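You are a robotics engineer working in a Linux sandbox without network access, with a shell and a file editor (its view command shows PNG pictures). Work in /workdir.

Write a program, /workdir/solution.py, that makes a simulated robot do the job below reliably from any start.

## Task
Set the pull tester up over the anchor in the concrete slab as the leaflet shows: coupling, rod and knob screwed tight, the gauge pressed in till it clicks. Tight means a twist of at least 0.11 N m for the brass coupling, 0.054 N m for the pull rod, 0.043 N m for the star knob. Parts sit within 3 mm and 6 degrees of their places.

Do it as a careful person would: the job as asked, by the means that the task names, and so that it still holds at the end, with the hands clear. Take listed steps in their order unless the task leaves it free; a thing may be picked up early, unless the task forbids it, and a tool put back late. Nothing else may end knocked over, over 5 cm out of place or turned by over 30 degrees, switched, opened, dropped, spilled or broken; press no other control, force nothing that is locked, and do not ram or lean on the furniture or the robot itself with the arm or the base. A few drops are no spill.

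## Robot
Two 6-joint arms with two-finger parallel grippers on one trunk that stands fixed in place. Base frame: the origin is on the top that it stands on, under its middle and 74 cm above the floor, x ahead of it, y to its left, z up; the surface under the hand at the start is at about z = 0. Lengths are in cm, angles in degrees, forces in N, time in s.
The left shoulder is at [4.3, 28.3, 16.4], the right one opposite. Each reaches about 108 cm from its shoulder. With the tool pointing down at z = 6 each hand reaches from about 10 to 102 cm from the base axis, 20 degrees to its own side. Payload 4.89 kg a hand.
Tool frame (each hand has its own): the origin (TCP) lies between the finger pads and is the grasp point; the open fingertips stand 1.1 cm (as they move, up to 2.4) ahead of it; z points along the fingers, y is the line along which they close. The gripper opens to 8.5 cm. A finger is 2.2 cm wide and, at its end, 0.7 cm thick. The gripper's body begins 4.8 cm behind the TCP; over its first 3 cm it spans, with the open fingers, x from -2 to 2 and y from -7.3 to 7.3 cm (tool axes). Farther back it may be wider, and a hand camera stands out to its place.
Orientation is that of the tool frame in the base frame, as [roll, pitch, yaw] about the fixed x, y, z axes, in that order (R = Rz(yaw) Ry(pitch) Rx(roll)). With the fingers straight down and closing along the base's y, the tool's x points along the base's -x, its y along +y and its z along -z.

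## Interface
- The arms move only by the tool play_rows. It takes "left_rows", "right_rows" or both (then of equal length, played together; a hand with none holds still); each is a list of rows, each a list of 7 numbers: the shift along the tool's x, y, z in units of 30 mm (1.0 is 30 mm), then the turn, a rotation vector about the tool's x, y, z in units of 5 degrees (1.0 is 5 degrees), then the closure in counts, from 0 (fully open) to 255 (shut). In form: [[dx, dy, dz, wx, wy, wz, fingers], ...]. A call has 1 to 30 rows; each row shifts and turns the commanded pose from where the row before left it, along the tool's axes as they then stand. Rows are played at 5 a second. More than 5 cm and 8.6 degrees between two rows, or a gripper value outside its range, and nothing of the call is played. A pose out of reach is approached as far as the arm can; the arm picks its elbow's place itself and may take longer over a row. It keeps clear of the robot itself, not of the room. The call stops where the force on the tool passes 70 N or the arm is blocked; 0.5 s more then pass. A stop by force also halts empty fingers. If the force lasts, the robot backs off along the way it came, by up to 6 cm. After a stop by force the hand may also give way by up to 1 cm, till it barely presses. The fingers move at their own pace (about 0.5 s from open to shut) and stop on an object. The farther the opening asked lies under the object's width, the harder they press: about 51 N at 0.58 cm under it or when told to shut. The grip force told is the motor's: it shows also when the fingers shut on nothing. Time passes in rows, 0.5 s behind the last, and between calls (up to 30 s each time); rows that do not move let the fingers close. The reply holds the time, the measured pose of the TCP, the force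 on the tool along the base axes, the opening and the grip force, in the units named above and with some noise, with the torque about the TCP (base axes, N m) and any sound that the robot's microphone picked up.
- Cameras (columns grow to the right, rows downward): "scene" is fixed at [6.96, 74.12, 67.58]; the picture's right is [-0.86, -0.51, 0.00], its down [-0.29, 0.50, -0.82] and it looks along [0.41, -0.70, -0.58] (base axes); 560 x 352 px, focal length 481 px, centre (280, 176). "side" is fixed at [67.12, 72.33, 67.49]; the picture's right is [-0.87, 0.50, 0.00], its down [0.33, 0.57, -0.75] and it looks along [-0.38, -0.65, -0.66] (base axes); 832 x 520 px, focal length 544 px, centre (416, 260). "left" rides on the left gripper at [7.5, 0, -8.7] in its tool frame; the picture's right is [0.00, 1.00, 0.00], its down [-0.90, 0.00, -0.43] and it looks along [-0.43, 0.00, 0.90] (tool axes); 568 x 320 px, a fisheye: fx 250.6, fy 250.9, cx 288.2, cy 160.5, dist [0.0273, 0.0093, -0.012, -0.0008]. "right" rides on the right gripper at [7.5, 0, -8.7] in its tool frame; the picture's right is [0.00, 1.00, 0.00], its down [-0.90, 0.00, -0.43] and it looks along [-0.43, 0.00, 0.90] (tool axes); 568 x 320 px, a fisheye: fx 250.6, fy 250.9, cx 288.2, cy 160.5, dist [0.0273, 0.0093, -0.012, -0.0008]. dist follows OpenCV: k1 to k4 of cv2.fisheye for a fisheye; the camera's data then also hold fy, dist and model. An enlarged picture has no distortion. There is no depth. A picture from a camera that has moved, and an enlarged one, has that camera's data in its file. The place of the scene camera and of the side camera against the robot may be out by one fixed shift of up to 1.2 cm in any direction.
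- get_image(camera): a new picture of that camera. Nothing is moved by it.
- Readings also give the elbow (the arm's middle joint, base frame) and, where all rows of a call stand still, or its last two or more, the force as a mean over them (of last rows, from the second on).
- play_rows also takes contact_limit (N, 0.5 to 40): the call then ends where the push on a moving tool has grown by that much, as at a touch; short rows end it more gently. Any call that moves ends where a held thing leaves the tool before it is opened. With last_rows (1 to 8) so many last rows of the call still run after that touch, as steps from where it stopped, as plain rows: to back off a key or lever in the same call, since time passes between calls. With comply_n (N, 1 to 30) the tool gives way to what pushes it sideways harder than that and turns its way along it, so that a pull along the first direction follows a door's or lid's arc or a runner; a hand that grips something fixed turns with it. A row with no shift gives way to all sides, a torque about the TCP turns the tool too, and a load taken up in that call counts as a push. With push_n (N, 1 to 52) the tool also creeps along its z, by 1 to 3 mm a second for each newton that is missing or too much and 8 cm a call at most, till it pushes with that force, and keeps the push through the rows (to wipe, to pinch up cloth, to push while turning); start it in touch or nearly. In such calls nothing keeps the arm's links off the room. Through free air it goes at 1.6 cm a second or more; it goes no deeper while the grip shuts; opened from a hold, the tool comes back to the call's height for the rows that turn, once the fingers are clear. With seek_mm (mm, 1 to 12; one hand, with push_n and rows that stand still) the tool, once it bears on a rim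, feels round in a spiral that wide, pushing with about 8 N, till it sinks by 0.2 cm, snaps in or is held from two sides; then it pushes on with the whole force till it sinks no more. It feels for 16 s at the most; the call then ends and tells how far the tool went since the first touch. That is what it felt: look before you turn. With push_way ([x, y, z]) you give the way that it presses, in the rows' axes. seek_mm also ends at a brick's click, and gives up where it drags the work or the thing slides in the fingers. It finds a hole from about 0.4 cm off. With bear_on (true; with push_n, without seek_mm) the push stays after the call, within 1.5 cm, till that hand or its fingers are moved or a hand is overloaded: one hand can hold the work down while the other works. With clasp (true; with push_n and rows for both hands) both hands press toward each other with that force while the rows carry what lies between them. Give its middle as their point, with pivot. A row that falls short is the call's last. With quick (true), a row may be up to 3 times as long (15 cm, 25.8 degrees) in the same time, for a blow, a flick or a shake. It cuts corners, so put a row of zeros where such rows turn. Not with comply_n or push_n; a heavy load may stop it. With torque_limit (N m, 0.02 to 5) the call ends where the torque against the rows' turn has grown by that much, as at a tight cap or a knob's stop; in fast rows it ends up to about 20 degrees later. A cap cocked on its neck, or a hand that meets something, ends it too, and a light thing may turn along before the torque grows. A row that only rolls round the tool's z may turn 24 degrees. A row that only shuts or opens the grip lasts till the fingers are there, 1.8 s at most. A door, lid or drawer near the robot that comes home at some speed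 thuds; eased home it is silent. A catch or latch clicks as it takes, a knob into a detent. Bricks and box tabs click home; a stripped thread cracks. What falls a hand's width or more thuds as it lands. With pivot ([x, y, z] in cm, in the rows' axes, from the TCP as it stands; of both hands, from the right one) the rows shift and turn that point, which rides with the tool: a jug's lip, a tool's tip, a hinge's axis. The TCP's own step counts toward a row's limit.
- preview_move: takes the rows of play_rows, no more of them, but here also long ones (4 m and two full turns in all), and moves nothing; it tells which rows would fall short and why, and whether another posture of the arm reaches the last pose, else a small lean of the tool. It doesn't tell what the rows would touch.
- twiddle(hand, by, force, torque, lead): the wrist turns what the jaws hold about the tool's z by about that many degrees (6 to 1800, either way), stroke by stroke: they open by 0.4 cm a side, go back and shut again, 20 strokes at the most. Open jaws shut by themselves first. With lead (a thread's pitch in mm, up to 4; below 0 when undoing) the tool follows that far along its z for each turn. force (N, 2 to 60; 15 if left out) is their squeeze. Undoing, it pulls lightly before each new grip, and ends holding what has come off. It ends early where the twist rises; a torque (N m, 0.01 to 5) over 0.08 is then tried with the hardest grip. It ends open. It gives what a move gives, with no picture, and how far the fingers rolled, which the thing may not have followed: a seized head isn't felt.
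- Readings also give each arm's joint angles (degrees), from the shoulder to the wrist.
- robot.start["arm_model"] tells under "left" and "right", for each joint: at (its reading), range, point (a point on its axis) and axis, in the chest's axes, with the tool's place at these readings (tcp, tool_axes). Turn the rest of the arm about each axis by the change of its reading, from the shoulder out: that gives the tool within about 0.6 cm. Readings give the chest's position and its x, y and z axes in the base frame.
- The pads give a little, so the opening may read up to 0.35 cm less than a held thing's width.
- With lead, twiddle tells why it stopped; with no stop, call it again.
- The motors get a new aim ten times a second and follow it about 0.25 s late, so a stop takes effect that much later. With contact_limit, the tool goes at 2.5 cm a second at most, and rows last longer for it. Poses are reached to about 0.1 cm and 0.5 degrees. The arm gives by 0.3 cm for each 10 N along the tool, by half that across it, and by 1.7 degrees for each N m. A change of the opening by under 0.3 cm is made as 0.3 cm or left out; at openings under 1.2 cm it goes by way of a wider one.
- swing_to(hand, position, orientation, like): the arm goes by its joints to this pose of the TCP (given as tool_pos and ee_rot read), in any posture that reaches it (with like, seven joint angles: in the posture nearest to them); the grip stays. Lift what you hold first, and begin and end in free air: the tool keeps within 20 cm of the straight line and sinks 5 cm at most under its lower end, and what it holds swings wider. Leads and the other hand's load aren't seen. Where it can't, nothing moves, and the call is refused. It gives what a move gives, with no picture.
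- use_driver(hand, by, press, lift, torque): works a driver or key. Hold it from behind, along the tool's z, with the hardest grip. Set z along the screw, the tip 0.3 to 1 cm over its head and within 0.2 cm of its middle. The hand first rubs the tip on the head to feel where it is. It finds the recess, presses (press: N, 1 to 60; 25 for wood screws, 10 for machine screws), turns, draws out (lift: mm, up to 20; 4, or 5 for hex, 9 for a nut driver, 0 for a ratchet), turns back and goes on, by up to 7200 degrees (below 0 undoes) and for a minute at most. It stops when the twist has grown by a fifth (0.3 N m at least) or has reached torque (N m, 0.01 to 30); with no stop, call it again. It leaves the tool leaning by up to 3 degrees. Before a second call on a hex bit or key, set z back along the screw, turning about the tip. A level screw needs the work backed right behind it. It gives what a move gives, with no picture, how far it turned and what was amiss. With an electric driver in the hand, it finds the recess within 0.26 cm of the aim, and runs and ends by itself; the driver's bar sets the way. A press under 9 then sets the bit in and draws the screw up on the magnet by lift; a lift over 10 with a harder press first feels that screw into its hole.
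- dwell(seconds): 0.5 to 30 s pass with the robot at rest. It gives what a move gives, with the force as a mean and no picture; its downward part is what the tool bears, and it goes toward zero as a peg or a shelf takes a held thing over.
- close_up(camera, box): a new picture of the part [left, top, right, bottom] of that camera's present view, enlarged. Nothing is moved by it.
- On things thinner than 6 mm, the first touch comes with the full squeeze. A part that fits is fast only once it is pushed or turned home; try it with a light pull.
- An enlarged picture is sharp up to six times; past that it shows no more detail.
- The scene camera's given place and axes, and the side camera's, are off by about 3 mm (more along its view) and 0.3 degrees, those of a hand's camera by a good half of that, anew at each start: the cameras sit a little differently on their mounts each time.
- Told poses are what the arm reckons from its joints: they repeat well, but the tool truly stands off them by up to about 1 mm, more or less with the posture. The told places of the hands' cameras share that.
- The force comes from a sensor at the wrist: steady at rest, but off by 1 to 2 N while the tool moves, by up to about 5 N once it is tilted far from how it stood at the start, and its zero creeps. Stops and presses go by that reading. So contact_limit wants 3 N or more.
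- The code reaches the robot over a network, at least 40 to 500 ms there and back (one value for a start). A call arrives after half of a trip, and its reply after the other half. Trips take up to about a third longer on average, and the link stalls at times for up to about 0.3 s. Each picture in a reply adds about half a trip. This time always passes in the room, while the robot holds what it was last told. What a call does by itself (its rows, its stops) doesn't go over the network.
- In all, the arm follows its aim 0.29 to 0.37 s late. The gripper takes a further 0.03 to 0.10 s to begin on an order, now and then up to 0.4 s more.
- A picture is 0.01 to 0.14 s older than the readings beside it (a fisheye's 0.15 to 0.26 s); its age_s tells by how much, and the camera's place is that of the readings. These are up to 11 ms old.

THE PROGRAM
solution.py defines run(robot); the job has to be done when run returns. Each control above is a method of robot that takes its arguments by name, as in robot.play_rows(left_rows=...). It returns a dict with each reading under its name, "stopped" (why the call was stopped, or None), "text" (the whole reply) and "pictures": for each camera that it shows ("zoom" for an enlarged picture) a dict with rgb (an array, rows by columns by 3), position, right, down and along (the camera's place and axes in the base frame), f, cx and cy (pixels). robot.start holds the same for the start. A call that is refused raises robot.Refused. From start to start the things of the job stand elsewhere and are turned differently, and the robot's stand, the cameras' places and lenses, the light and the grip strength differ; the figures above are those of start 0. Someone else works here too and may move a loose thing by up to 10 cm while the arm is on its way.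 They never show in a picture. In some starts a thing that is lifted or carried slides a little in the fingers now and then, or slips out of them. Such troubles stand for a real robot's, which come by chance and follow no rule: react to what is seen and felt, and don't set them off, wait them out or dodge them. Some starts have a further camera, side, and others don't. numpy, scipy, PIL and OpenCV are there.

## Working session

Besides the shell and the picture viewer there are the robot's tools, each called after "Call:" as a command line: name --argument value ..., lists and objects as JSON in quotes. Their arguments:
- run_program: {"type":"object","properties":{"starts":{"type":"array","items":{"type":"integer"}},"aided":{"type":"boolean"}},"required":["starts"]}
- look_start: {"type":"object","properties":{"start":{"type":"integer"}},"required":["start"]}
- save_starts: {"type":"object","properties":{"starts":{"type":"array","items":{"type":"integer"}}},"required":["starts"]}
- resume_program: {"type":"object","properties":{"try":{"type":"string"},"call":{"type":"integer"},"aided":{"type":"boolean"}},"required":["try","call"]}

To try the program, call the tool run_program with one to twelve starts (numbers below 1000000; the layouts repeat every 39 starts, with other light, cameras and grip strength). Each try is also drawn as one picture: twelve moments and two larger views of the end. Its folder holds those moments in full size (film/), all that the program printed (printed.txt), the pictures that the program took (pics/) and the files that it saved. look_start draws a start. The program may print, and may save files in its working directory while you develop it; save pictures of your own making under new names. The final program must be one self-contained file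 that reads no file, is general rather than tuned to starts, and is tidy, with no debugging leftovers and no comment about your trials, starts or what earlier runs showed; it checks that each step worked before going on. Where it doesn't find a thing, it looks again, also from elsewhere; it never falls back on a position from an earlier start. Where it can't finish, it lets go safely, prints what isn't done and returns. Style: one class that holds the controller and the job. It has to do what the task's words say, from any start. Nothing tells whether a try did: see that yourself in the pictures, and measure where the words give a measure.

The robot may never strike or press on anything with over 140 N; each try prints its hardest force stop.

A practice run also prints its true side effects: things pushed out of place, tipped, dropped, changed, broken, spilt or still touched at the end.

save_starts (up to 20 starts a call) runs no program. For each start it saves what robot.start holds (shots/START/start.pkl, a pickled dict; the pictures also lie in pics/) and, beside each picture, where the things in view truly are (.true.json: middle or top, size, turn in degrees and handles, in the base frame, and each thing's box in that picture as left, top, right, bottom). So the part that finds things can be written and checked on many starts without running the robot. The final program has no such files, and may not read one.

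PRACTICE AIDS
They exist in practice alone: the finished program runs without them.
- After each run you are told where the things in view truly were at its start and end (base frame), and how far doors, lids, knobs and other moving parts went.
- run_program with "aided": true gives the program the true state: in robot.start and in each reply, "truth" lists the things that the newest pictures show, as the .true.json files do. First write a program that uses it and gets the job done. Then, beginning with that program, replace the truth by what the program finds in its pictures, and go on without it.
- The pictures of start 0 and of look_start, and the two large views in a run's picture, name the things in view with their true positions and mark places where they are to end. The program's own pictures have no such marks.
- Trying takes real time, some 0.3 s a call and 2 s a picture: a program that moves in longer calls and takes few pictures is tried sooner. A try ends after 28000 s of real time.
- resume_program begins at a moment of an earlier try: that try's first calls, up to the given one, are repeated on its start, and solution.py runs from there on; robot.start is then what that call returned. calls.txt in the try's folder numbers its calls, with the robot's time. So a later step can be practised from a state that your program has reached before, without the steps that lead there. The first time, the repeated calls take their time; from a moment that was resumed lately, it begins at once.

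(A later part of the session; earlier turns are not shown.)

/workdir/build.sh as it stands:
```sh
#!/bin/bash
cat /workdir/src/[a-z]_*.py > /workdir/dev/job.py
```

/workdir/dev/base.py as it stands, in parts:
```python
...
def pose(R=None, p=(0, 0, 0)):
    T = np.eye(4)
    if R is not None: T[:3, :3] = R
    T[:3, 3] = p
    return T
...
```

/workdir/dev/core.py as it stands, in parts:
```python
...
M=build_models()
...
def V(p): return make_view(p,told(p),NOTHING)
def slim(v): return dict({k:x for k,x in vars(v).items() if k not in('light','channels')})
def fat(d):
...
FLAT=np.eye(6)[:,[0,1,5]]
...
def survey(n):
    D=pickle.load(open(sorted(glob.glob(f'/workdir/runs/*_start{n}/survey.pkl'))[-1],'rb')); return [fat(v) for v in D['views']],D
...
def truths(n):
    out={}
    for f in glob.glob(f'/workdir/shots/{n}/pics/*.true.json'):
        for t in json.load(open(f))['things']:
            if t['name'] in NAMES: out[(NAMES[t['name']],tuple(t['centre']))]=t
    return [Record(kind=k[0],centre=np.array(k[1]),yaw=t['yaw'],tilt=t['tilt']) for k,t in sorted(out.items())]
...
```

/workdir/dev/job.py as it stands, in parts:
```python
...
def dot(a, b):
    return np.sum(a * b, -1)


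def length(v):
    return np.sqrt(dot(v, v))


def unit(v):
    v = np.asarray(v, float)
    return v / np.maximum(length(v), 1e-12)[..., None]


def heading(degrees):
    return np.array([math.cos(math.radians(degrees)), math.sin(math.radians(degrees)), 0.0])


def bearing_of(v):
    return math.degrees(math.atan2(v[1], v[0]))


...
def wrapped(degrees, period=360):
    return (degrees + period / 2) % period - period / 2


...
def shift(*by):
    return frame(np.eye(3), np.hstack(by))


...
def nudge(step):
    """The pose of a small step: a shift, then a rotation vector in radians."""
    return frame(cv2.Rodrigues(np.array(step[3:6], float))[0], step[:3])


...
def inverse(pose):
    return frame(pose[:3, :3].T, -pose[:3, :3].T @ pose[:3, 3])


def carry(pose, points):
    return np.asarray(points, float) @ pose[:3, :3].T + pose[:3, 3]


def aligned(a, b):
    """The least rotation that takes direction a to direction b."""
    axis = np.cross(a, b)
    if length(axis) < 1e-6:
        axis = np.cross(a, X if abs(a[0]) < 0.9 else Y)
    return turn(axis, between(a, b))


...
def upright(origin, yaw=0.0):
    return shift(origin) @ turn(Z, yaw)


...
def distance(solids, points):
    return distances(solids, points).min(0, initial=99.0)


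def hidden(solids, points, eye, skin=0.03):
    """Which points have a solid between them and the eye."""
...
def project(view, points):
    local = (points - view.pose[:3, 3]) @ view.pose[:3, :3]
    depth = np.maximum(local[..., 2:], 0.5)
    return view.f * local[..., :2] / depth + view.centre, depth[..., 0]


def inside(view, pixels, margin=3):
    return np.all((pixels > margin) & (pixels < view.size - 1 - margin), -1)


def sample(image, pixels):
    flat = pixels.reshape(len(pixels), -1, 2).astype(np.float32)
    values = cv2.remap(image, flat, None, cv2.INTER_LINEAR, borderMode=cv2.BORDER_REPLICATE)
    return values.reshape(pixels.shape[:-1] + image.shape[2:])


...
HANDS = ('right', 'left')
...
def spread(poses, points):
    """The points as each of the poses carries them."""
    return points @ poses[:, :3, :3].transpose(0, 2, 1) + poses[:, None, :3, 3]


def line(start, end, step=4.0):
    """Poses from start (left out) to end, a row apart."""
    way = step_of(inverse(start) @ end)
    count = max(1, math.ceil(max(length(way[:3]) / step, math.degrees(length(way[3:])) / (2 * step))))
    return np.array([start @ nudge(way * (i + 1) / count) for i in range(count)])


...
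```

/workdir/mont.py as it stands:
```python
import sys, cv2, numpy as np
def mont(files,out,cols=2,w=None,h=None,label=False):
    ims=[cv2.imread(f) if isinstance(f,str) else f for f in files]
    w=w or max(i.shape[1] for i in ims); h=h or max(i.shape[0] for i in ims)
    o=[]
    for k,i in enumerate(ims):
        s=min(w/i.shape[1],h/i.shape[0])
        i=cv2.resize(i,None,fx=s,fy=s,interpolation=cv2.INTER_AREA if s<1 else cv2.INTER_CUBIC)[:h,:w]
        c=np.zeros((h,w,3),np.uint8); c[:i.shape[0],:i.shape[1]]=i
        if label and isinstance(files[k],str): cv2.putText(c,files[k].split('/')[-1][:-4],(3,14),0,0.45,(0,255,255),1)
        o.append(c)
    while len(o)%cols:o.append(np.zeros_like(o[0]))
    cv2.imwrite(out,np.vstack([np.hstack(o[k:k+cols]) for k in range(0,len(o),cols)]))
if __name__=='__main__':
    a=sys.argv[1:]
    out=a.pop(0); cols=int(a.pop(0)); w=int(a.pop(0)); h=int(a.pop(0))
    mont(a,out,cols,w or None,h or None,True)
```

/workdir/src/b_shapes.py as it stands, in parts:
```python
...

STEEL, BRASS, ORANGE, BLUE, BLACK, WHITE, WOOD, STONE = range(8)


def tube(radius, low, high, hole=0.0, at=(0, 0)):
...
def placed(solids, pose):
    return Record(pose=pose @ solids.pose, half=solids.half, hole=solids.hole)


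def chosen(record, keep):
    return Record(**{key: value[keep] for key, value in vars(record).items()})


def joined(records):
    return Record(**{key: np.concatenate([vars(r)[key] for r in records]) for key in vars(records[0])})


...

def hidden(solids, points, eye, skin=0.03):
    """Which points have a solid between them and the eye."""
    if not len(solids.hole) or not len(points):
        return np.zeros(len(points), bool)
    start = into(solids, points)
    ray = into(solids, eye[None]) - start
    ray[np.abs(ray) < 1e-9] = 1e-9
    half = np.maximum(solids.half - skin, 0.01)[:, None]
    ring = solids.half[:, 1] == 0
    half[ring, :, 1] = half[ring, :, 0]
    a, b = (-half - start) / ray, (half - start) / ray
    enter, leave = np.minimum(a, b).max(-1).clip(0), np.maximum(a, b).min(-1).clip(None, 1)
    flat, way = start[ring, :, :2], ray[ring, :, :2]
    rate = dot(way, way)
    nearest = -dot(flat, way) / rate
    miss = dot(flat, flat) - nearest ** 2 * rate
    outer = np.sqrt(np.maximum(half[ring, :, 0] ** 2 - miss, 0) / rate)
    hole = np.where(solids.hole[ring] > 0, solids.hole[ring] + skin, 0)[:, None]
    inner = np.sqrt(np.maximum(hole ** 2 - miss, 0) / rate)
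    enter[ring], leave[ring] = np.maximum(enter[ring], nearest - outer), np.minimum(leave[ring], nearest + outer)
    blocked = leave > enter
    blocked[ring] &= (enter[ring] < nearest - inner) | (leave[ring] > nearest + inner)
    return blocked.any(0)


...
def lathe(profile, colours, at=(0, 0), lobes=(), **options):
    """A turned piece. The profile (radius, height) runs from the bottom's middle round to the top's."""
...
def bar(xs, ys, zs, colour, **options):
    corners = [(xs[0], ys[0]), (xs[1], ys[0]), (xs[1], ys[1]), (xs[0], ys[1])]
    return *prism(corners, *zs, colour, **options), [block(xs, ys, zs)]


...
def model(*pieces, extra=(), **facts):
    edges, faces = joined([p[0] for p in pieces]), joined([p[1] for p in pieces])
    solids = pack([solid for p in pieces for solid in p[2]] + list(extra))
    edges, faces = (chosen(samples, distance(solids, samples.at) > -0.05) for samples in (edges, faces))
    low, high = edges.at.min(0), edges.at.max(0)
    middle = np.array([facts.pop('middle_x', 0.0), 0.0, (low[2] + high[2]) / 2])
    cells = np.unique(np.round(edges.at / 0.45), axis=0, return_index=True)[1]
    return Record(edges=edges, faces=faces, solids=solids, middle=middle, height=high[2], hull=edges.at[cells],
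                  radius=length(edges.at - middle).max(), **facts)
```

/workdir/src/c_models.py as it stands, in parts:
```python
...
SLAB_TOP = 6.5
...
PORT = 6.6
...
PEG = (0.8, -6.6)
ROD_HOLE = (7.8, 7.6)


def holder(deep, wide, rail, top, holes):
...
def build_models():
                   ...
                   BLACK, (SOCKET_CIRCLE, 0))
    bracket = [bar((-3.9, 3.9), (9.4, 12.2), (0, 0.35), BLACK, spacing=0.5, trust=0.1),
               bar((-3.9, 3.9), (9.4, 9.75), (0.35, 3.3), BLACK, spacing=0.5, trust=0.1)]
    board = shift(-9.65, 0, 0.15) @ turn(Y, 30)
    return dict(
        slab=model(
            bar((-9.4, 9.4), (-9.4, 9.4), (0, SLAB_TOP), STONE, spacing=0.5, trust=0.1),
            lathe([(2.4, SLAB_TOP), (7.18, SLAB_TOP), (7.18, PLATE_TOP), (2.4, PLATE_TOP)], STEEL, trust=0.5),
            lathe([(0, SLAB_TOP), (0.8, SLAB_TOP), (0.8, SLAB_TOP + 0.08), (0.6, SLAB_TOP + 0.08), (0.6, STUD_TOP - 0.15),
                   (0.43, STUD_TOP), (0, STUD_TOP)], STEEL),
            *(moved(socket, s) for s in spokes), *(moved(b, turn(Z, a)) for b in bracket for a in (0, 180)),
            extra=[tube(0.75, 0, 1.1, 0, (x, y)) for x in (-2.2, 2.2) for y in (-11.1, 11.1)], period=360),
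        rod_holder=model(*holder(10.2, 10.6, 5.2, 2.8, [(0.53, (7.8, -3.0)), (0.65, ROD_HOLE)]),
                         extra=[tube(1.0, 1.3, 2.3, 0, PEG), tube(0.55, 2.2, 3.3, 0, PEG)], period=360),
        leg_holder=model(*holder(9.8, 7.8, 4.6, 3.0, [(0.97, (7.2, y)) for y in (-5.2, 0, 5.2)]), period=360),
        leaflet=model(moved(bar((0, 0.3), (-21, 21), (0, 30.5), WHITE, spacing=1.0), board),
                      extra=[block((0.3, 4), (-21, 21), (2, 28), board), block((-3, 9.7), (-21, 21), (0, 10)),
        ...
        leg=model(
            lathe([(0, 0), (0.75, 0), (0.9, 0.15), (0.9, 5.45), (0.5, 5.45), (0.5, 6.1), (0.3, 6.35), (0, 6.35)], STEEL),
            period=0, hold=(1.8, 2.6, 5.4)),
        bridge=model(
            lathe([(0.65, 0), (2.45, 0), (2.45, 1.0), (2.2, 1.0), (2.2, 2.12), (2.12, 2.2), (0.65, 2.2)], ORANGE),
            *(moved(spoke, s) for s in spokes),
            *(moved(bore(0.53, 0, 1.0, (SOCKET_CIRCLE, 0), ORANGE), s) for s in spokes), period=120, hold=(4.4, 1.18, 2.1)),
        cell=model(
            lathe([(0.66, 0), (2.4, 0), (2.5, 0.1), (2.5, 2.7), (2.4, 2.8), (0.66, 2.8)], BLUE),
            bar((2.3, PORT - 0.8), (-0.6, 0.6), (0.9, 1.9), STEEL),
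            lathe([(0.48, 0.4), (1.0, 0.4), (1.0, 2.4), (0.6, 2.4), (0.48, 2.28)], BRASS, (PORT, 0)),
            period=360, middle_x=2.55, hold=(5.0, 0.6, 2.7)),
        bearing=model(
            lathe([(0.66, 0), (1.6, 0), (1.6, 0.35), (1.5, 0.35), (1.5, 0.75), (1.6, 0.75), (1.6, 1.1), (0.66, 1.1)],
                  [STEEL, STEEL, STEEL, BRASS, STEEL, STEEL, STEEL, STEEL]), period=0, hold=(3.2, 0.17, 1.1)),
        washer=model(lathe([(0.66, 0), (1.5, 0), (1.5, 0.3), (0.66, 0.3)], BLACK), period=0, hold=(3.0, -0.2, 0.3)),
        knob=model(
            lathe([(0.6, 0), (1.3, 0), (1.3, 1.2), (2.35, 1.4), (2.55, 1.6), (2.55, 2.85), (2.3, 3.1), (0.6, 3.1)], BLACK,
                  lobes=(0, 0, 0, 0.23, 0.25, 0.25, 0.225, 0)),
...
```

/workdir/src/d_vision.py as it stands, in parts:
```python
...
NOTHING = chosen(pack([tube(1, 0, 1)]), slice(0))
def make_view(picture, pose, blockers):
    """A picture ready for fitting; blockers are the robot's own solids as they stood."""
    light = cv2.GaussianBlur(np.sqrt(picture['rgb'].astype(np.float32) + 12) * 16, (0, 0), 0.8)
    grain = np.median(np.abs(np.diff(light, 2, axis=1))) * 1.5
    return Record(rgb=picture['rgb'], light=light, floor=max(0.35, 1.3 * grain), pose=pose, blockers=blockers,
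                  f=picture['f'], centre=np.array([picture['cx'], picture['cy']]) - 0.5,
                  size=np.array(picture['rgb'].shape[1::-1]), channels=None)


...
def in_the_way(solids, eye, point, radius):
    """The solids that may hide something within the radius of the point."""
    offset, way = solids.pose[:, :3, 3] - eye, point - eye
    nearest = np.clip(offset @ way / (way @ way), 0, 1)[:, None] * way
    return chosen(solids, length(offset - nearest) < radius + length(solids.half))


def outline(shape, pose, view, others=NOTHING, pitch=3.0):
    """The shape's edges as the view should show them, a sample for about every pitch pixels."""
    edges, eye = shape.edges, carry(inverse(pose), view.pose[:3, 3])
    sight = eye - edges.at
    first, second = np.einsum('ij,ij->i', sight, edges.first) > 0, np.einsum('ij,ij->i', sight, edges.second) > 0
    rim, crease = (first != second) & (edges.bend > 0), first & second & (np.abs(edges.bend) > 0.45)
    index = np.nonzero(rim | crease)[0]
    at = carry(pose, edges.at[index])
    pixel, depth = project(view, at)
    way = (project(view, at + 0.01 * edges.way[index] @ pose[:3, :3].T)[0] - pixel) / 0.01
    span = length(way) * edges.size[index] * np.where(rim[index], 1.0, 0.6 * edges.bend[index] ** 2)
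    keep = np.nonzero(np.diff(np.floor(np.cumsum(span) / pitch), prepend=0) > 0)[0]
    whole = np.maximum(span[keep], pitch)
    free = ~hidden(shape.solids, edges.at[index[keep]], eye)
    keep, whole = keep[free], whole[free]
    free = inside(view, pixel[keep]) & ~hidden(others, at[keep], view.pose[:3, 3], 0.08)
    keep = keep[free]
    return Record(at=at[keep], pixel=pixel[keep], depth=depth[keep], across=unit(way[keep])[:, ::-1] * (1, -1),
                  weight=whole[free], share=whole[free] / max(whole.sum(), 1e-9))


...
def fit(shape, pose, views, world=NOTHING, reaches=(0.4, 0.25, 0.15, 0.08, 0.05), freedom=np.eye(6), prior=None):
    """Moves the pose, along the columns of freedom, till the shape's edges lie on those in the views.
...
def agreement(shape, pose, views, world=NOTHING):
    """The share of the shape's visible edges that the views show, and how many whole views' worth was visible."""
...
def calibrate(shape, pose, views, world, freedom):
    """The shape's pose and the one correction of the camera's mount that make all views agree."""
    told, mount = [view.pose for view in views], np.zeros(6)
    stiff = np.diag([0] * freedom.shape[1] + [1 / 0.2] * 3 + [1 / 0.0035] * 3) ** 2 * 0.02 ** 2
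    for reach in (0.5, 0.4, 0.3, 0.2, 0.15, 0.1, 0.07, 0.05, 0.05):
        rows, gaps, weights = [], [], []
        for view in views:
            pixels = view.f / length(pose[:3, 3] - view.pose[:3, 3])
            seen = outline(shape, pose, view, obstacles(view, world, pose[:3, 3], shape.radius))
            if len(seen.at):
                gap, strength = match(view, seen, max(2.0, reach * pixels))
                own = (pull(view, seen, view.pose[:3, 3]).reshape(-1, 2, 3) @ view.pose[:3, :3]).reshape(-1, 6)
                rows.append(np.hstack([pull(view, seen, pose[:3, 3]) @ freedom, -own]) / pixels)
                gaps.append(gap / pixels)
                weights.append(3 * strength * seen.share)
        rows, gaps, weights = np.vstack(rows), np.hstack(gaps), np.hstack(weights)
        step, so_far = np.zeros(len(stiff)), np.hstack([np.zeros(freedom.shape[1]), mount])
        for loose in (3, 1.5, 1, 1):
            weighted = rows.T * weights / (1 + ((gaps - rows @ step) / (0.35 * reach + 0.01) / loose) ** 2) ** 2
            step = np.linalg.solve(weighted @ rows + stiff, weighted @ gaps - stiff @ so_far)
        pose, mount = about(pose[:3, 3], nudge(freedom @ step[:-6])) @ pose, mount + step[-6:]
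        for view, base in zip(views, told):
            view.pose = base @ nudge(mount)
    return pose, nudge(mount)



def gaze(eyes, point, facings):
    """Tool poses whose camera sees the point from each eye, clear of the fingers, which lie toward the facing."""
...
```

View /workdir/v/a.png

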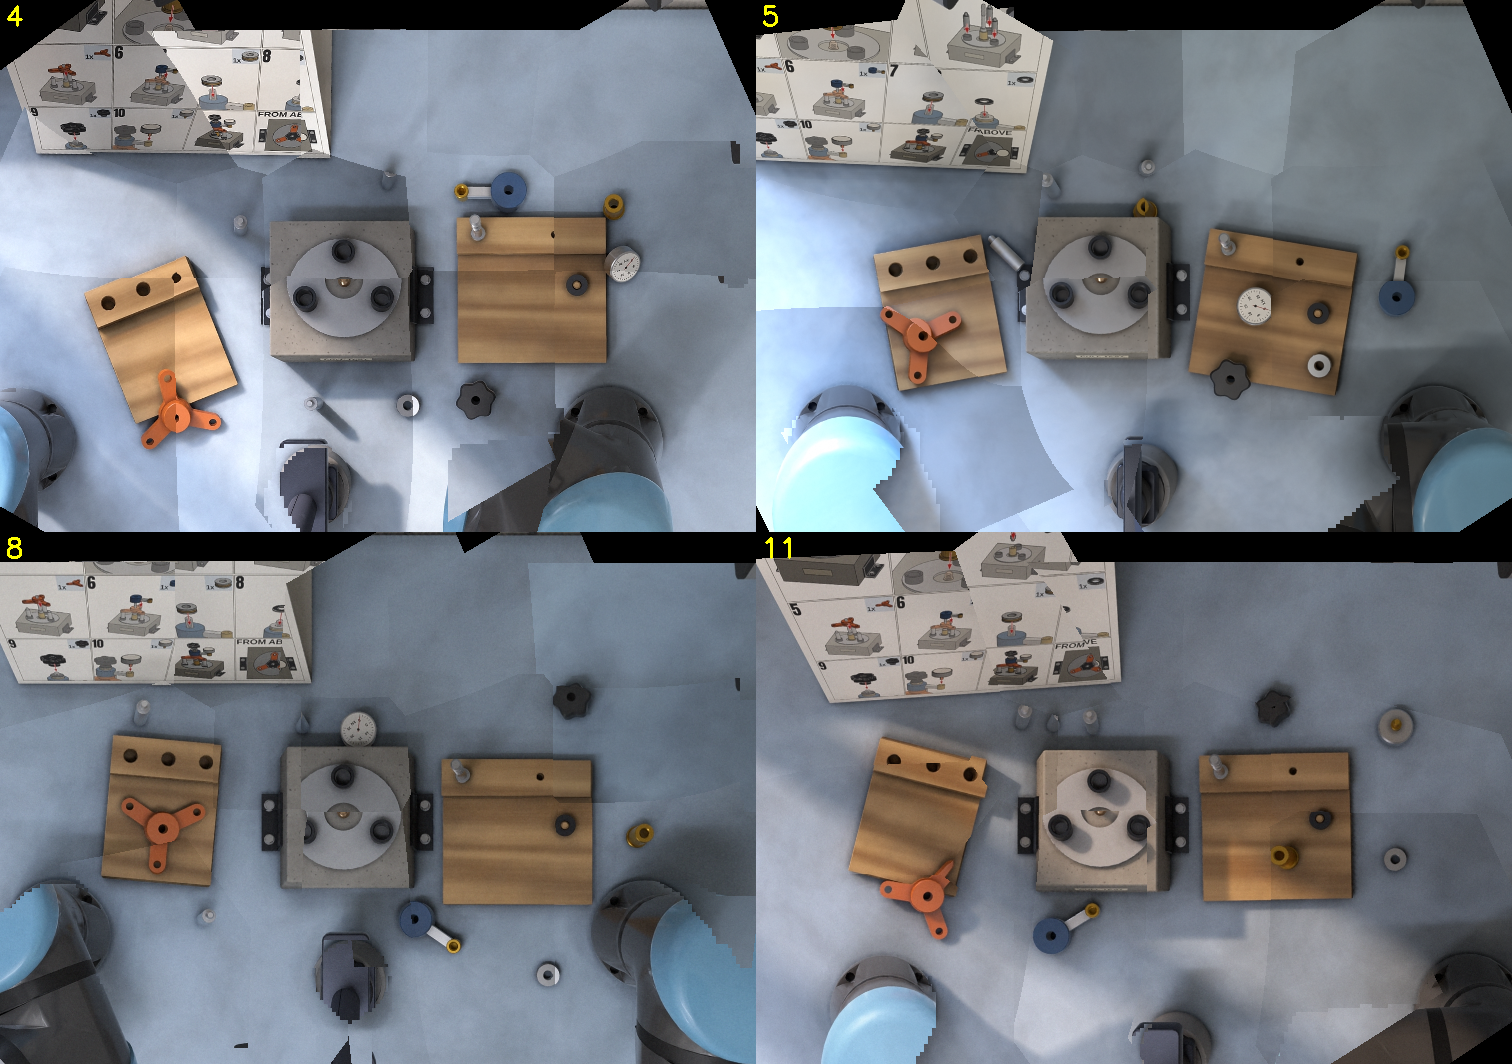

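```bash
cd /workdir/dev && cat > s2.py <<'EOF'
from core import *
import collections
S=collections.defaultdict(list); W=[]
def chroma(rgb):
    l=np.log(rgb.astype(np.float32)+6); return np.stack([l[...,0]-l[...,2],l[...,1]-(l[...,0]+l[...,2])/2,l.mean(-1)],-1)
for n in range(20):
    views,D=survey(n); T=truths(n)
    for h in HANDS:
        vs=[v for v in views if v.hand==h]
        if len(vs)<5: continue
        C=np.array([chroma(cv2.blur(v.rgb,(5,5))[::8,::8]).reshape(-1,3) for v in vs])
        ref=np.median(C.reshape(-1,3),0); W.append(ref)
        for v,c in zip(vs,C):
            k=(np.abs(c[:,0]-ref[0])<0.15)&(np.abs(c[:,1]-ref[1])<0.05); own=np.median(c[k],0)
            S['table'].append(c[k][::200]-[ref[0],ref[1],own[2]]); S['own'].append([own-ref])
            im=chroma(cv2.blur(v.rgb,(3,3)))-[ref[0],ref[1],own[2]]
            for t in T:
                if t.tilt>1: continue
                sh=M[t.kind]; yaw=t.yaw+(90 if t.kind in('bridge','rod_holder','leg_holder','leaflet') else 0)
                P=upright(t.centre,yaw)@shift(-sh.middle)
                if t.kind=='bridge': P=shift(-1.35*heading(t.yaw))@P
                if t.kind=='leaflet': P[2,3]=0
                at=carry(P,sh.faces.at); e=unit(v.pose[:3,3]-at); px,_=project(v,at)
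                k=(dot(e,sh.faces.normal@P[:3,:3].T)>0.25)&inside(v,px)&~hidden(sh.solids,sh.faces.at,carry(inverse(P),v.pose[:3,3]))
                if k.sum()<3: continue
                for col in set(sh.faces.colour[k]):
                    kk=k&(sh.faces.colour==col); S[(t.kind,int(col))].append(sample(im.astype(np.float32),px[kk][None])[0][:30])
print(np.array(W).round(2).T)
for k in S:
    a=np.vstack(S[k]); print(k,len(a),*[np.percentile(a[:,i],[10,50,90]).round(2) for i in range(3)])
EOF
python3 s2.py
```

```text
[[-0.15 -0.12 -0.21 -0.09 -0.13 -0.12 -0.2  -0.11 -0.18 -0.13 -0.11 -0.09 -0.21 -0.08 -0.08 -0.11 -0.2  -0.12 -0.11 -0.11]
 [ 0.01  0.01 -0.   -0.01 -0.01  0.01 -0.02 -0.02 -0.    0.01 -0.01 -0.02  0.    0.02  0.01  0.02  0.02 -0.    0.02  0.02]
 [ 4.84  4.74  5.04  4.82  4.96  4.81  4.79  4.99  4.73  4.84  4.79  4.77  5.01  4.8   4.88  4.91  4.87  5.06  4.84  4.86]]
table 4951 [-0.08 -0.01  0.07] [-0.02 -0.    0.01] [-0.5 -0.   0.2]
own 294 [-0.06 -0.01 -0.  ] [-0.01 -0.    0.  ] [-0.1   0.09  0.28]
('coupling', 1) 2618 [0.62 1.25 1.56] [0.09 0.28 0.39] [-1.24 -0.65 -0.32]
('knob', 4) 2346 [-0.    0.16  0.25] [-0.02 -0.01  0.01] [-1.29 -0.91 -0.47]
('rod', 0) 3236 [0.14 0.28 0.68] [-0.01  0.    0.05] [-0.57 -0.3   0.12]
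('rod_holder', 6) 3803 [0.62 0.72 0.77] [0.03 0.05 0.07] [-0.73 -0.26 -0.06]
('washer', 4) 3165 [0.07 0.12 0.48] [-0.03 -0.02  0.01] [-1.24 -1.02 -0.67]
('bearing', 0) 2268 [0.07 0.15 0.21] [-0.01 -0.    0.01] [-0.62 -0.05  0.45]
('bearing', 1) 269 [0.09 0.16 0.32] [-0.01  0.    0.02] [-0.65 -0.27  0.36]
('gauge', 0) 2472 [-0.03  0.15  0.63] [-0.01  0.    0.03] [-0.67 -0.24  0.24]
('gauge', 5) 2272 [0.18 0.21 0.25] [-0.02  0.    0.01] [0.07 0.32 0.46]
('leaflet', 5) 2284 [0.14 0.21 0.28] [-0.01  0.01  0.02] [-0.57  0.05  0.46]
('leg', 0) 7820 [-0.07  0.03  0.15] [-0.02 -0.01  0.  ] [-0.43 -0.15  0.17]
('leg_holder', 6) 2840 [0.63 0.7  0.97] [-0.02  0.04  0.06] [-1.07 -0.41 -0.14]
('cell', 0) 1613 [0.04 0.14 0.2 ] [-0.01 -0.    0.01] [-0.24  0.1   0.5 ]
('cell', 1) 1309 [0.26 1.2  2.18] [0.02 0.28 0.51] [-1.6  -0.65 -0.19]
('cell', 3) 1905 [-0.43 -0.33 -0.07] [-0.04 -0.02 -0.01] [-1.14 -0.61 -0.28]
('bridge', 2) 1612 [0.59 0.97 1.36] [-0.1  -0.03  0.04] [-1.13 -0.53 -0.19]
```

```bash
cd /workdir && python3 - <<'EOF'
import re
p='src/b_shapes.py'; s=open(p).read()
s=s.replace('''def hidden(solids, points, eye, skin=0.03):
    """Which points have a solid between them and the eye."""
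    if not len(solids.hole) or not len(points):
        return np.zeros(len(points), bool)
''','''def cover(solids, points, eye, skin=0.03):
    """For each point, the share of its way to the eye at which that way leaves the last solid; 0 if it is free."""
    if not len(solids.hole) or not len(points):
        return np.zeros(len(points))
''')
s=s.replace('''    return blocked.any(0)
''','''    return (leave * blocked).max(0)


def hidden(solids, points, eye, skin=0.03):
    return cover(solids, points, eye, skin) > 0
''')
s=s.replace("radius=length(edges.at - middle).max(), **facts)","radius=length(edges.at - middle).max(), stencils=None, **facts)")
open(p,'w').write(s)
p='src/d_vision.py'; s=open(p).read()
s=s.replace("size=np.array(picture['rgb'].shape[1::-1]), channels=None)","size=np.array(picture['rgb'].shape[1::-1]), maps=None, known=[])")
s=s.replace("across=unit(way[keep])[:, ::-1] * (1, -1),\n                  weight=whole[free],","across=unit(way[keep])[:, ::-1] * (1, -1),\n                  index=index[keep],")
s=s.replace("return pose, nudge(mount)\n\n\n\n","return pose, nudge(mount)\n\n\n")
open(p,'w').write(s)
p='src/c_models.py'; s=open(p).read()
s=s.replace('''            lathe([(0.66, 0), (2.4, 0), (2.5, 0.1), (2.5, 2.7), (2.4, 2.8), (0.66, 2.8)], BLUE),
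            bar((2.3, PORT - 0.8), (-0.6, 0.6), (0.9, 1.9), STEEL),
            lathe([(0.48, 0.4), (1.0, 0.4), (1.0, 2.4), (0.6, 2.4), (0.48, 2.28)], BRASS, (PORT, 0)),''',
'''            lathe([(0.68, 0), (2.4, 0), (2.5, 0.1), (2.5, 2.7), (2.4, 2.8), (0.68, 2.8)], BLUE),
            bar((2.3, PORT - 0.7), (-0.67, 0.67), (0.85, 2.08), STEEL),
            lathe([(0.46, 0.58), (1.0, 0.58), (1.0, 2.5), (0.65, 2.5), (0.46, 2.27)], BRASS, (PORT, 0)),''')
s=s.replace("(0.8, SLAB_TOP + 0.08), (0.6, SLAB_TOP + 0.08)","(0.8, SLAB_TOP + 0.3), (0.6, SLAB_TOP + 0.3)")
open(p,'w').write(s)
EOF
sed -i "s/not in('light','channels')/not in('light','channels','maps','known','depth','levels')/" dev/core.py
cat > src/f_search.py <<'EOF'


# ------------------------------------------------------------------------------------------ search

SLANTS = 8
CELL = 6
SIGHTS = np.array([math.sqrt(1 - z * z) * heading(137.5 * i) + z * Z for i, z in enumerate(np.linspace(0.995, -0.995, 150))])
# Each colour's warmth, greenness and lightness against the table top's, and how far they stray.
TINTS = np.array([((0.16, 0, -0.05), (0.13, 0.05, 0.7)), ((1.35, 0.3, -0.65), (0.55, 0.14, 0.8)),
                  ((1.15, -0.05, -0.5), (0.35, 0.05, 0.7)), ((-0.33, -0.02, -0.7), (0.16, 0.05, 0.6)),
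                  ((0.2, 0, -1.15), (0.2, 0.06, 0.45)), ((0.25, 0, 0.25), (0.11, 0.04, 0.5)),
                  ((0.76, 0.05, -0.3), (0.16, 0.04, 0.7)), ((0.33, 0.01, -0.2), (0.11, 0.04, 0.6))], np.float32)


def stencils(shape):
    """For each line of sight, a few points of the shape's outline and of its faces."""
    if shape.stencils is None:
        rows, faces = [], shape.faces
        for sight in SIGHTS:
            eye = shape.middle + 50 * sight
            view = Record(pose=shift(eye) @ aligned(Z, -sight), f=600, centre=np.full(2, 999), size=np.full(2, 1999))
            seen = outline(shape, np.eye(4), view, pitch=1.0)
            shown = (faces.normal @ sight).clip(0) * ~hidden(shape.solids, faces.at, eye) + 1e-9
            edge, face = (np.searchsorted(np.cumsum(odds), (np.arange(count) + 0.5) / count * odds.sum())
                          for odds, count in ((seen.share, 40), (shown, 16)))
            rows.append((np.vstack([seen.at[edge], faces.at[face]]), shape.edges.way[seen.index[edge]], faces.colour[face]))
        at, way, colour = map(np.array, zip(*rows))
        shape.stencils = Record(at=at.astype(np.float32), way=way.astype(np.float32), colour=colour)
    return shape.stencils


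def edge_maps(view):
    """How surely an edge runs through each pixel, in each of the slants."""
    u, v = np.meshgrid(*[np.arange(-5, 6, dtype=np.float32)] * 2)
    slopes = []
    for c, s, _ in (heading(180 * k / SLANTS) for k in range(SLANTS)):
        along, across = u * c + v * s, v * c - u * s
        kernel = across * np.exp(-along ** 2 / 10 - across ** 2)
        slopes.append(np.sqrt(cv2.transform(cv2.filter2D(view.light, -1, kernel / np.sum(kernel * across)) ** 2, np.ones((1, 3)) / 3)))
    sharp = np.array([slope - 1.2 * slopes[k - SLANTS // 2] - 0.9 * cv2.GaussianBlur(slope, (0, 0), 3.0)
                      for k, slope in enumerate(slopes)]) - 0.3 * view.floor
    return sharp.clip(0) / (sharp.clip(0) + 1.2 * view.floor)


def table_points(view):
    """Where the rays through a coarse grid of the view's pixels meet the table top."""
    pixels = np.stack(np.meshgrid(*(np.arange(CELL / 2, side + CELL / 2, CELL) for side in view.size)), -1)
    rays = np.dstack([(pixels - view.centre) / view.f, np.ones(pixels.shape[:2])]) @ view.pose[:3, :3].T
    depth = view.pose[2, 3] / np.maximum(-rays[..., 2], 0.1)
    return view.pose[:3, 3] + depth[..., None] * rays, depth


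def study(view, things):
    """Readies the view's maps for a search among what the known things leave unexplained."""
    eye, (ground, depth) = view.pose[:3, 3], table_points(view)

    def blot(solids):
        solids = in_the_way(solids, eye, ground[len(ground) // 2, len(ground) // 2], length(ground[0, 0] - ground[-1, -1]) / 2)
        view.depth = np.minimum(view.depth, depth * (1 - cover(solids, ground.reshape(-1, 3), eye).reshape(depth.shape)))

    if view.maps is None:
        view.depth, view.levels = depth, {}
        blot(view.blockers)
        logs = np.log(cv2.resize(view.rgb, tuple(view.size // 2), interpolation=cv2.INTER_AREA).astype(np.float32) + 6)
        tint = logs @ np.array([[1, -0.5, 1 / 3], [0, 1, 1 / 3], [-1, -0.5, 1 / 3]], np.float32)
        coarse = cv2.resize(tint, depth.shape[::-1], interpolation=cv2.INTER_AREA)
        bare = coarse[view.depth >= np.minimum(depth, np.median(view.depth / depth) * depth)]
        tint -= np.median(bare[np.abs(bare[:, 0] - np.percentile(bare[:, 0], 20)) < 0.1], 0)
        colours = [1 / (1 + dot((tint - mean) / stray, (tint - mean) / stray) ** 2 / 4) for mean, stray in TINTS]
        view.maps = np.vstack([halved(edge_maps(view), np.maximum), colours]).astype(np.float32)
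    for thing in things:
        if not any(thing.pose is pose for pose in view.known):
            view.known.append(thing.pose)
            view.levels = {}
            blot(placed(thing.shape.solids, thing.pose))
            seen, keep = outline(thing.shape, thing.pose, view, pitch=1.5), np.ones(view.maps.shape[1:], np.float32)
            for pixel, along, away in zip(seen.pixel / 2, seen.across[:, ::-1] * (1, -1), seen.depth):
                ends = np.round([pixel + side * along * 0.15 * view.f / away / 2 for side in (1, -1)]).astype(int).tolist()
                cv2.line(keep, *ends, 0.3, max(2, round(0.12 * view.f / away)))
            view.maps[:SLANTS] *= keep


def halved(maps, merge):
    maps = maps[:, :maps.shape[1] // 2 * 2, :maps.shape[2] // 2 * 2]
    return merge(merge(maps[:, ::2, ::2], maps[:, 1::2, ::2]), merge(maps[:, ::2, 1::2], maps[:, 1::2, 1::2]))


def blurred(view, level):
    """The view's maps in cells of 2 ** level pixels; an edge counts by what it has over the clutter round it."""
    if level not in view.levels:
        edges, colours = view.maps[:SLANTS], view.maps[SLANTS:]
        for _ in range(level - 1):
            edges, colours = halved(edges, np.maximum), halved(colours, np.add) / 4
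        edges = [np.maximum(edge, 1.5 * cv2.GaussianBlur(edge, (0, 0), 0.8)).clip(0, 1) for edge in edges]
        clutter = cv2.GaussianBlur(np.mean(edges, 0), (0, 0), 2.0)
        view.levels[level] = np.vstack([edges - clutter, 0.7 * colours])
    return view.levels[level]


def glance(shape, poses, views, blur):
    """How well the views show the shape's edges and colours at each pose, give or take the blur."""
    stencil, found, weight = stencils(shape), np.zeros(len(poses)), np.zeros(len(poses))
    centres, count = poses[:, :3, :3] @ shape.middle + poses[:, :3, 3], stencil.way.shape[1]
    shares = np.repeat([0.7 / count, 0.3 / stencil.colour.shape[1]], [count, stencil.colour.shape[1]]).astype(np.float32)
    for view in views:
        pixels, depth = project(view, centres)
        near = np.nonzero(inside(view, pixels, -0.5 * shape.radius * view.f / depth[:, None]))[0]
        for some in np.array_split(near, len(near) // 4000 + 1) if len(near) else ():
            level = int(np.clip(round(math.log2(blur * view.f / np.median(depth[near]))), 1, 5))
            maps = blurred(view, level)
            local = (inverse(view.pose) @ poses[some]).astype(np.float32)
            sights = ((view.pose[:3, 3] - centres[some])[:, None] @ poses[some, :3, :3])[:, 0]
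            index, axes = np.argmax(sights @ SIGHTS.T, 1), local[:, :3, :3]
            x, y, z = (axes @ stencil.at[index].transpose(0, 2, 1) + local[:, :3, 3:]).transpose(1, 0, 2)
            a, b, c = (axes @ stencil.way[index].transpose(0, 2, 1)).transpose(1, 0, 2)
            x, y = x / z, y / z
            slant = np.rint(np.arctan2(b - y[:, :count] * c, a - x[:, :count] * c) * (SLANTS / np.pi)).astype(int) % SLANTS
            u, v = (np.floor(t * view.f + float(middle) + 0.5).astype(int) for t, middle in zip((x, y), view.centre))
            shown = (u >= 0) & (v >= 0) & (u >> level < maps.shape[2]) & (v >> level < maps.shape[1])
            u, v = u * shown, v * shown
            shown &= z < view.depth[v // CELL, u // CELL] + 1.0
            found[some] += (maps[np.hstack([slant, SLANTS + stencil.colour[index]]), v >> level, u >> level] * shown) @ shares
            weight[some] += shown @ shares
    return found / (weight + 0.4)


def relief(things):
    """The height of the broad tops of the things, as a function of places."""
    blocks = [(inverse(thing.pose @ pose), half, (thing.pose @ pose)[2, 3] + half[2]) for thing in things
              for pose, half in zip(thing.shape.solids.pose, thing.shape.solids.half)
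              if thing.kind in BASES and min(half[0], half[1] or half[0]) > 2]

    def height(points):
        tops = np.zeros(points.shape[:-1])
        for back, half, top in blocks:
            local = points[..., :2] @ back[:2, :2].T + back[:2, 3]
            on = np.all(np.abs(local) < half[:2] - 0.3, -1) if half[1] else length(local) < half[0] - 0.3
            tops = np.maximum(tops, top * on)
        return tops
    return height


def resting(shape, axes, spots, height):
    """Poses with these axes and their middles over the spots, lowered till they rest."""
    poses = np.tile(np.eye(4), (len(axes), 1, 1))
    poses[:, :3, :3], poses[:, :2, 3] = axes, spots[:, :2] - axes[:, :2] @ shape.middle
    points = spread(poses, shape.corners)
    poses[:, 2, 3] = (height(points) - points[..., 2]).max(1)
    return poses


def leaders(scores, spots, radius, count, each=1):
    """Indices of the best scores, at most so many in each of so many neighbourhoods."""
    order, best = np.argsort(-scores), []
    while len(order) and len(best) < count:
        near = length(spots[order, :2] - spots[order[0], :2]) < radius
        best.append(order[near][:each])
        order = order[~near]
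    return np.concatenate(best)


def search(shape, views, spots, height, random, tumbled=False, count=8):
    """The likeliest poses of the shape, with its middle near one of the spots, and their scores."""
    big = shape.radius > 9
    coarse, apart = (1.3 if big else min(0.67, shape.radius / 6)), max(2.0, 0.5 * shape.radius)

    def trial(axes, spots, blur):
        poses = resting(shape, axes, spots, height)
        return Record(pose=poses, spot=spots, score=glance(shape, poses, views, blur))

    def rolled(count, widths):
        return Rotation.from_rotvec(random.normal(size=(count, 3)) * np.radians(widths)).as_matrix()

    def around(spots, repeats, width):
        return np.repeat(spots, repeats, 0) + random.uniform(-width, width, (len(spots) * repeats, 3)) * (1, 1, 0)

    pool = trial(rolled(len(spots), (0, 0, 999)), spots, coarse)
    seeds = pool.spot[leaders(pool.score, pool.spot, apart, 2 * count if tumbled else count)]
    spots = around(seeds, 60 + 5 * shape.period, 0.3 * shape.radius)
    pools = [pool, trial(rolled(len(spots), (0, 0, 999)), spots, coarse)]
    for widths in ((15, 15, 0), (120, 120, 0)) if tumbled else ():
        spots = around(seeds, 1500, min(0.6 * shape.radius, 2.5))
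        pools.append(trial(rolled(len(spots), widths) @ rolled(len(spots), (0, 0, 999)), spots, coarse))
    pool = joined([chosen(pool, leaders(pool.score, pool.spot, apart, count, 4)) for pool in pools[1:]])
    for blur, width in ((coarse, coarse), (coarse / 2, 0.7 * coarse), (coarse / 2, 0.4 * coarse), (0.17, 0.25 * coarse), (0.17, 0.07)):
        swing, young = math.degrees(width / shape.radius), 40
        axes, spots = np.repeat(pool.pose[:, :3, :3], young, 0), around(pool.spot, young, width)
        leaning = axes[:, 2:, 2] < 0.9999
        axes = rolled(len(axes), swing * np.hstack([leaning, leaning, leaning | True])) @ axes
        axes[::young], spots[::young] = pool.pose[:, :3, :3], pool.spot
        pool = trial(axes, spots, blur)
        pool = chosen(pool, pool.score.reshape(-1, young).argmax(1) + np.arange(0, len(spots), young))
    return chosen(pool, np.argsort(-pool.score))
EOF
python3 - <<'EOF'
p='/workdir/src/b_shapes.py'; s=open(p).read()
s=s.replace("""    return Record(edges=edges, faces=faces, solids=solids, middle=middle, height=high[2], hull=edges.at[cells],
""","""    corners = np.unique(np.argmax(edges.at @ SIGHTS.T, 0))
    return Record(edges=edges, faces=faces, solids=solids, middle=middle, height=high[2], hull=edges.at[cells],
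                  corners=edges.at[corners[np.unique(np.round(edges.at[corners] / 0.5), axis=0, return_index=True)[1]]],
""")
s=s.replace("""STEEL, BRASS, ORANGE, BLUE, BLACK, WHITE, WOOD, STONE = range(8)
""","""STEEL, BRASS, ORANGE, BLUE, BLACK, WHITE, WOOD, STONE = range(8)
SIGHTS = np.array([math.sqrt(1 - z * z) * heading(137.5 * i) + z * Z for i, z in enumerate(np.linspace(0.995, -0.995, 150))])
""")
open(p,'w').write(s)
p='/workdir/src/f_search.py'; s=open(p).read()
s=s.replace("""SIGHTS = np.array([math.sqrt(1 - z * z) * heading(137.5 * i) + z * Z for i, z in enumerate(np.linspace(0.995, -0.995, 150))])
""","")
open(p,'w').write(s)
p='/workdir/src/c_models.py'; s=open(p).read()
s=s.replace("ROD_HOLE = (7.8, 7.6)\n","ROD_HOLE = (7.8, 7.6)\nBASES = ('slab', 'rod_holder', 'leg_holder')\n")
open(p,'w').write(s)
EOF
./build.sh; cd dev; cat >> core.py <<'EOF'
def true_pose(t):
    sh=M[t.kind]; yaw=t.yaw+(90 if t.kind in('bridge','rod_holder','leg_holder','leaflet') else 0)
    P=upright(t.centre,yaw)@shift(-sh.middle)
    if t.kind=='bridge': P=shift(-1.35*heading(t.yaw))@P
    return P
def grid(room,step):
    far,right=room[1,0],room[0,1]
    return np.stack(np.meshgrid(np.arange(far-70,far-8,step),np.arange(right+12,right+112,step),[0.]),-1).reshape(-1,3)
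EOF
cat > s3.py <<'EOF'
from core import *
rnd=np.random.default_rng(0)
for n in map(int,sys.argv[1:]):
    views,D=survey(n); T=truths(n); things=[]; t0=time.process_time(); line_=f'{n}:'
    for v in views: study(v,things)
    t1=time.process_time()
    for k in ('slab','rod_holder','leg_holder','leaflet'):
        sh=M[k]; sp=np.repeat(grid(D['room'],2.0),6,0)
        R=search(sh,views,sp,relief([]),rnd,count=3)
        P=fit(sh,R.pose[0],views,joined([NOTHING]+[placed(t.shape.solids,t.pose) for t in things]),(0.8,0.5,0.3,0.2,0.1),FLAT)
        things.append(Record(kind=k,shape=sh,pose=P))
        for v in views: study(v,things)
        tt=[t for t in T if t.kind==k]
        e=(P[:2,3]-tt[0].centre[:2]).round(1) if tt else P[:2,3].round(1)
        line_+=f" {k[:4]} {R.score[0]:.2f} {e} {wrapped(bearing_of(P[:3,0])-(tt[0].yaw+90 if tt else 0)):.0f} a{agreement(sh,P,views)[0]:.2f}|"
    print(line_,round(t1-t0,1),round(time.process_time()-t1,1))
    pickle.dump([(t.kind,t.pose) for t in things],open(f'/workdir/v/big{n}.pkl','wb'))
EOF
python3 s3.py 0 1 2 3 4
```

```text
0: slab 0.51 [32.   0.6] 0 a0.51| rod_ 0.59 [0.1 0.2] 0 a0.54| leg_ 0.50 [ 0. -0.] -0 a0.44| leaf 0.50 [0.1 0. ] -0 a0.75| 2.5 7.4
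1: slab 0.50 [32.   5.4] 1 a0.48| rod_ 0.54 [ 0.  -0.2] 0 a0.49| leg_ 0.50 [-0.  -0.1] -0 a0.41| leaf 0.54 [-0.1 -0.1] 0 a0.75| 2.4 5.5
2: slab 0.50 [32.2  0.2] -0 a0.53| rod_ 0.59 [ 35.4 -26.2] 0 a0.55| leg_ 0.55 [-0.1 -0.3] 0 a0.56| leaf 0.52 [-0.1 -0.2] 1 a0.73| 2.2 5.2
3: slab 0.50 [32.4 10.5] -0 a0.52| rod_ 0.53 [ 0.3 -0. ] 0 a0.46| leg_ 0.30 [  8.3 -53.7] 2 a0.23| leaf 0.52 [ 0.5 -0.2] 0 a0.68| 2.1 4.9
4: slab 0.51 [27.  -4.5] 0 a0.56| rod_ 0.55 [-0.   0.1] 0 a0.61| leg_ 0.50 [20.5 22. ] 22 a0.43| leaf 0.52 [0.  0.1] 0 a0.81| 2.0 5.4
```

```bash
cd /workdir/dev && python3 - <<'EOF'
s=open('s3.py').read()
s=s.replace("sp=np.repeat(grid(D['room'],2.0),6,0)","sp=grid(D['room'],2.0); sp=np.repeat(sp[distance(joined([NOTHING]+[placed(t.shape.solids,t.pose) for t in things]),sp+Z)>5],6,0)").replace("count=3","count=4")
open('s3.py','w').write(s)
EOF
(python3 s3.py 0 1 2 3 4 5 6 7 8 9 > /tmp/o1 &) ; python3 s3.py 10 11 12 13 14 15 16 17 18 19 > /tmp/o2; sleep 5; cat /tmp/o1 /tmp/o2
```

```text
0: slab 0.51 [32.   0.6] 0 a0.51| rod_ 0.58 [0.1 0.2] 0 a0.54| leg_ 0.50 [ 0. -0.] -0 a0.44| leaf 0.49 [0.1 0. ] -0 a0.75| 2.3 7.2
1: slab 0.49 [32.   5.3] -0 a0.49| rod_ 0.54 [ 0.  -0.2] 0 a0.49| leg_ 0.49 [-0.1 -0.1] -0 a0.41| leaf 0.54 [-0.1 -0.1] 0 a0.75| 2.3 5.5
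2: slab 0.50 [32.2  0.2] -0 a0.53| rod_ 0.60 [ 35.4 -26.2] 0 a0.55| leg_ 0.56 [-0.1 -0.3] 0 a0.56| leaf 0.52 [-0.1 -0.2] 1 a0.73| 2.2 5.6
3: slab 0.50 [32.4 10.5] 0 a0.52| rod_ 0.52 [ 0.3 -0. ] -0 a0.47| leg_ 0.43 [ 0.3 -0.3] -0 a0.41| leaf 0.52 [ 0.5 -0.2] 0 a0.68| 2.2 5.2
4: slab 0.51 [27.  -4.5] 0 a0.57| rod_ 0.56 [-0.   0.1] 0 a0.61| leg_ 0.50 [20.5 22. ] 22 a0.43| leaf 0.52 [0.  0.1] 0 a0.81| 2.1 5.3
5: slab 0.54 [26.9  5.5] 0 a0.64| rod_ 0.60 [-0.2  0. ] -0 a0.69| leg_ 0.57 [23.8 28.8] 10 a0.58| leaf 0.46 [0. 0.] -1 a0.65| 2.2 5.0
6: slab 0.51 [22.2  0.5] -0 a0.51| rod_ 0.55 [0.2 0. ] -0 a0.58| leg_ 0.60 [15.1 23.3] 19 a0.64| leaf 0.46 [ 0.2 -0.6] 0 a0.60| 2.1 4.9
7: slab 0.52 [27.3  0.4] -0 a0.59| rod_ 0.55 [0.3 0.1] -1 a0.57| leg_ 0.56 [20.4 23.1] 12 a0.54| leaf 0.45 [ 0.6 -0.4] -0 a0.69| 2.0 4.9
8: slab 0.48 [22.2  0.6] 0 a0.59| rod_ 0.55 [ 20.6 -23.8] 0 a0.60| leg_ 0.53 [ 0.2 -0. ] 0 a0.61| leaf 0.54 [0.3 0.2] -0 a0.76| 2.1 5.4
9: slab 0.48 [32.  -4.5] -0 a0.43| rod_ 0.54 [-0. -0.] 0 a0.57| leg_ 0.55 [-0.  0.] -1 a0.58| leaf 0.46 [0.1 0.2] 0 a0.67| 2.1 4.7
10: slab 0.53 [21.9  0.6] 0 a0.58| rod_ 0.59 [-0.   0.1] 0 a0.61| leg_ 0.53 [21.  25.8] -5 a0.50| leaf 0.54 [-0.1  0.1] -0 a0.86| 2.4 7.2
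11: slab 0.42 [32.2 10.6] -120 a0.42| rod_ 0.56 [0.2 0.1] -0 a0.62| leg_ 0.50 [ 0.2 -0.2] 0 a0.49| leaf 0.51 [ 0.2 -0.1] 0 a0.59| 2.1 5.6
12: slab 0.52 [32.   0.7] -0 a0.53| rod_ 0.61 [ 31.6 -24. ] 2 a0.60| leg_ 0.55 [26.5 22.6] 11 a0.54| leaf 0.56 [ 0.2 -0. ] -1 a0.70| 2.3 5.7
13: slab 0.54 [32.1  0.8] 0 a0.63| rod_ 0.64 [0.1 0.3] -0 a0.73| leg_ 0.64 [0.2 0.2] -0 a0.61| leaf 0.56 [0.3 0.2] -0 a0.71| 2.0 5.3
14: slab 0.54 [32.   5.6] -0 a0.63| rod_ 0.63 [0.  0.2] 0 a0.71| leg_ 0.57 [0.1 0.2] 0 a0.63| leaf 0.55 [0.1 0.2] 0 a0.64| 2.1 5.0
15: slab 0.49 [32.  -4.6] -0 a0.51| rod_ 0.53 [ 26.9 -31.5] -3 a0.53| leg_ 0.57 [-0.1 -0.1] 0 a0.59| leaf 0.48 [-0.1  0.1] 1 a0.62| 2.0 5.1
16: slab 0.52 [32.1 10.4] 0 a0.62| rod_ 0.58 [ 0.1 -0.1] -0 a0.77| leg_ 0.54 [27.7 35.2] 31 a0.53| leaf 0.52 [0.1 0.1] 0 a0.59| 2.1 5.0
17: slab 0.51 [32.   0.5] -0 a0.50| rod_ 0.54 [ 29.5 -27. ] 4 a0.47| leg_ 0.45 [-0.  -0.1] -1 a0.43| leaf 0.48 [ 0.  -0.1] 0 a0.75| 2.0 5.1
18: slab 0.47 [32.2 -9.5] -1 a0.41| rod_ 0.49 [0. 0.] 0 a0.40| leg_ 0.51 [0.2 0.1] -0 a0.41| leaf 0.48 [0.2 0.3] 0 a0.73| 2.0 5.3
19: slab 0.49 [32.3  5.5] -0 a0.47| rod_ 0.55 [0.2 0. ] -0 a0.46| leg_ 0.52 [24.9 30.6] 4 a0.45| leaf 0.50 [ 0.2 -0.3] 0 a0.76| 2.0 4.8
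```

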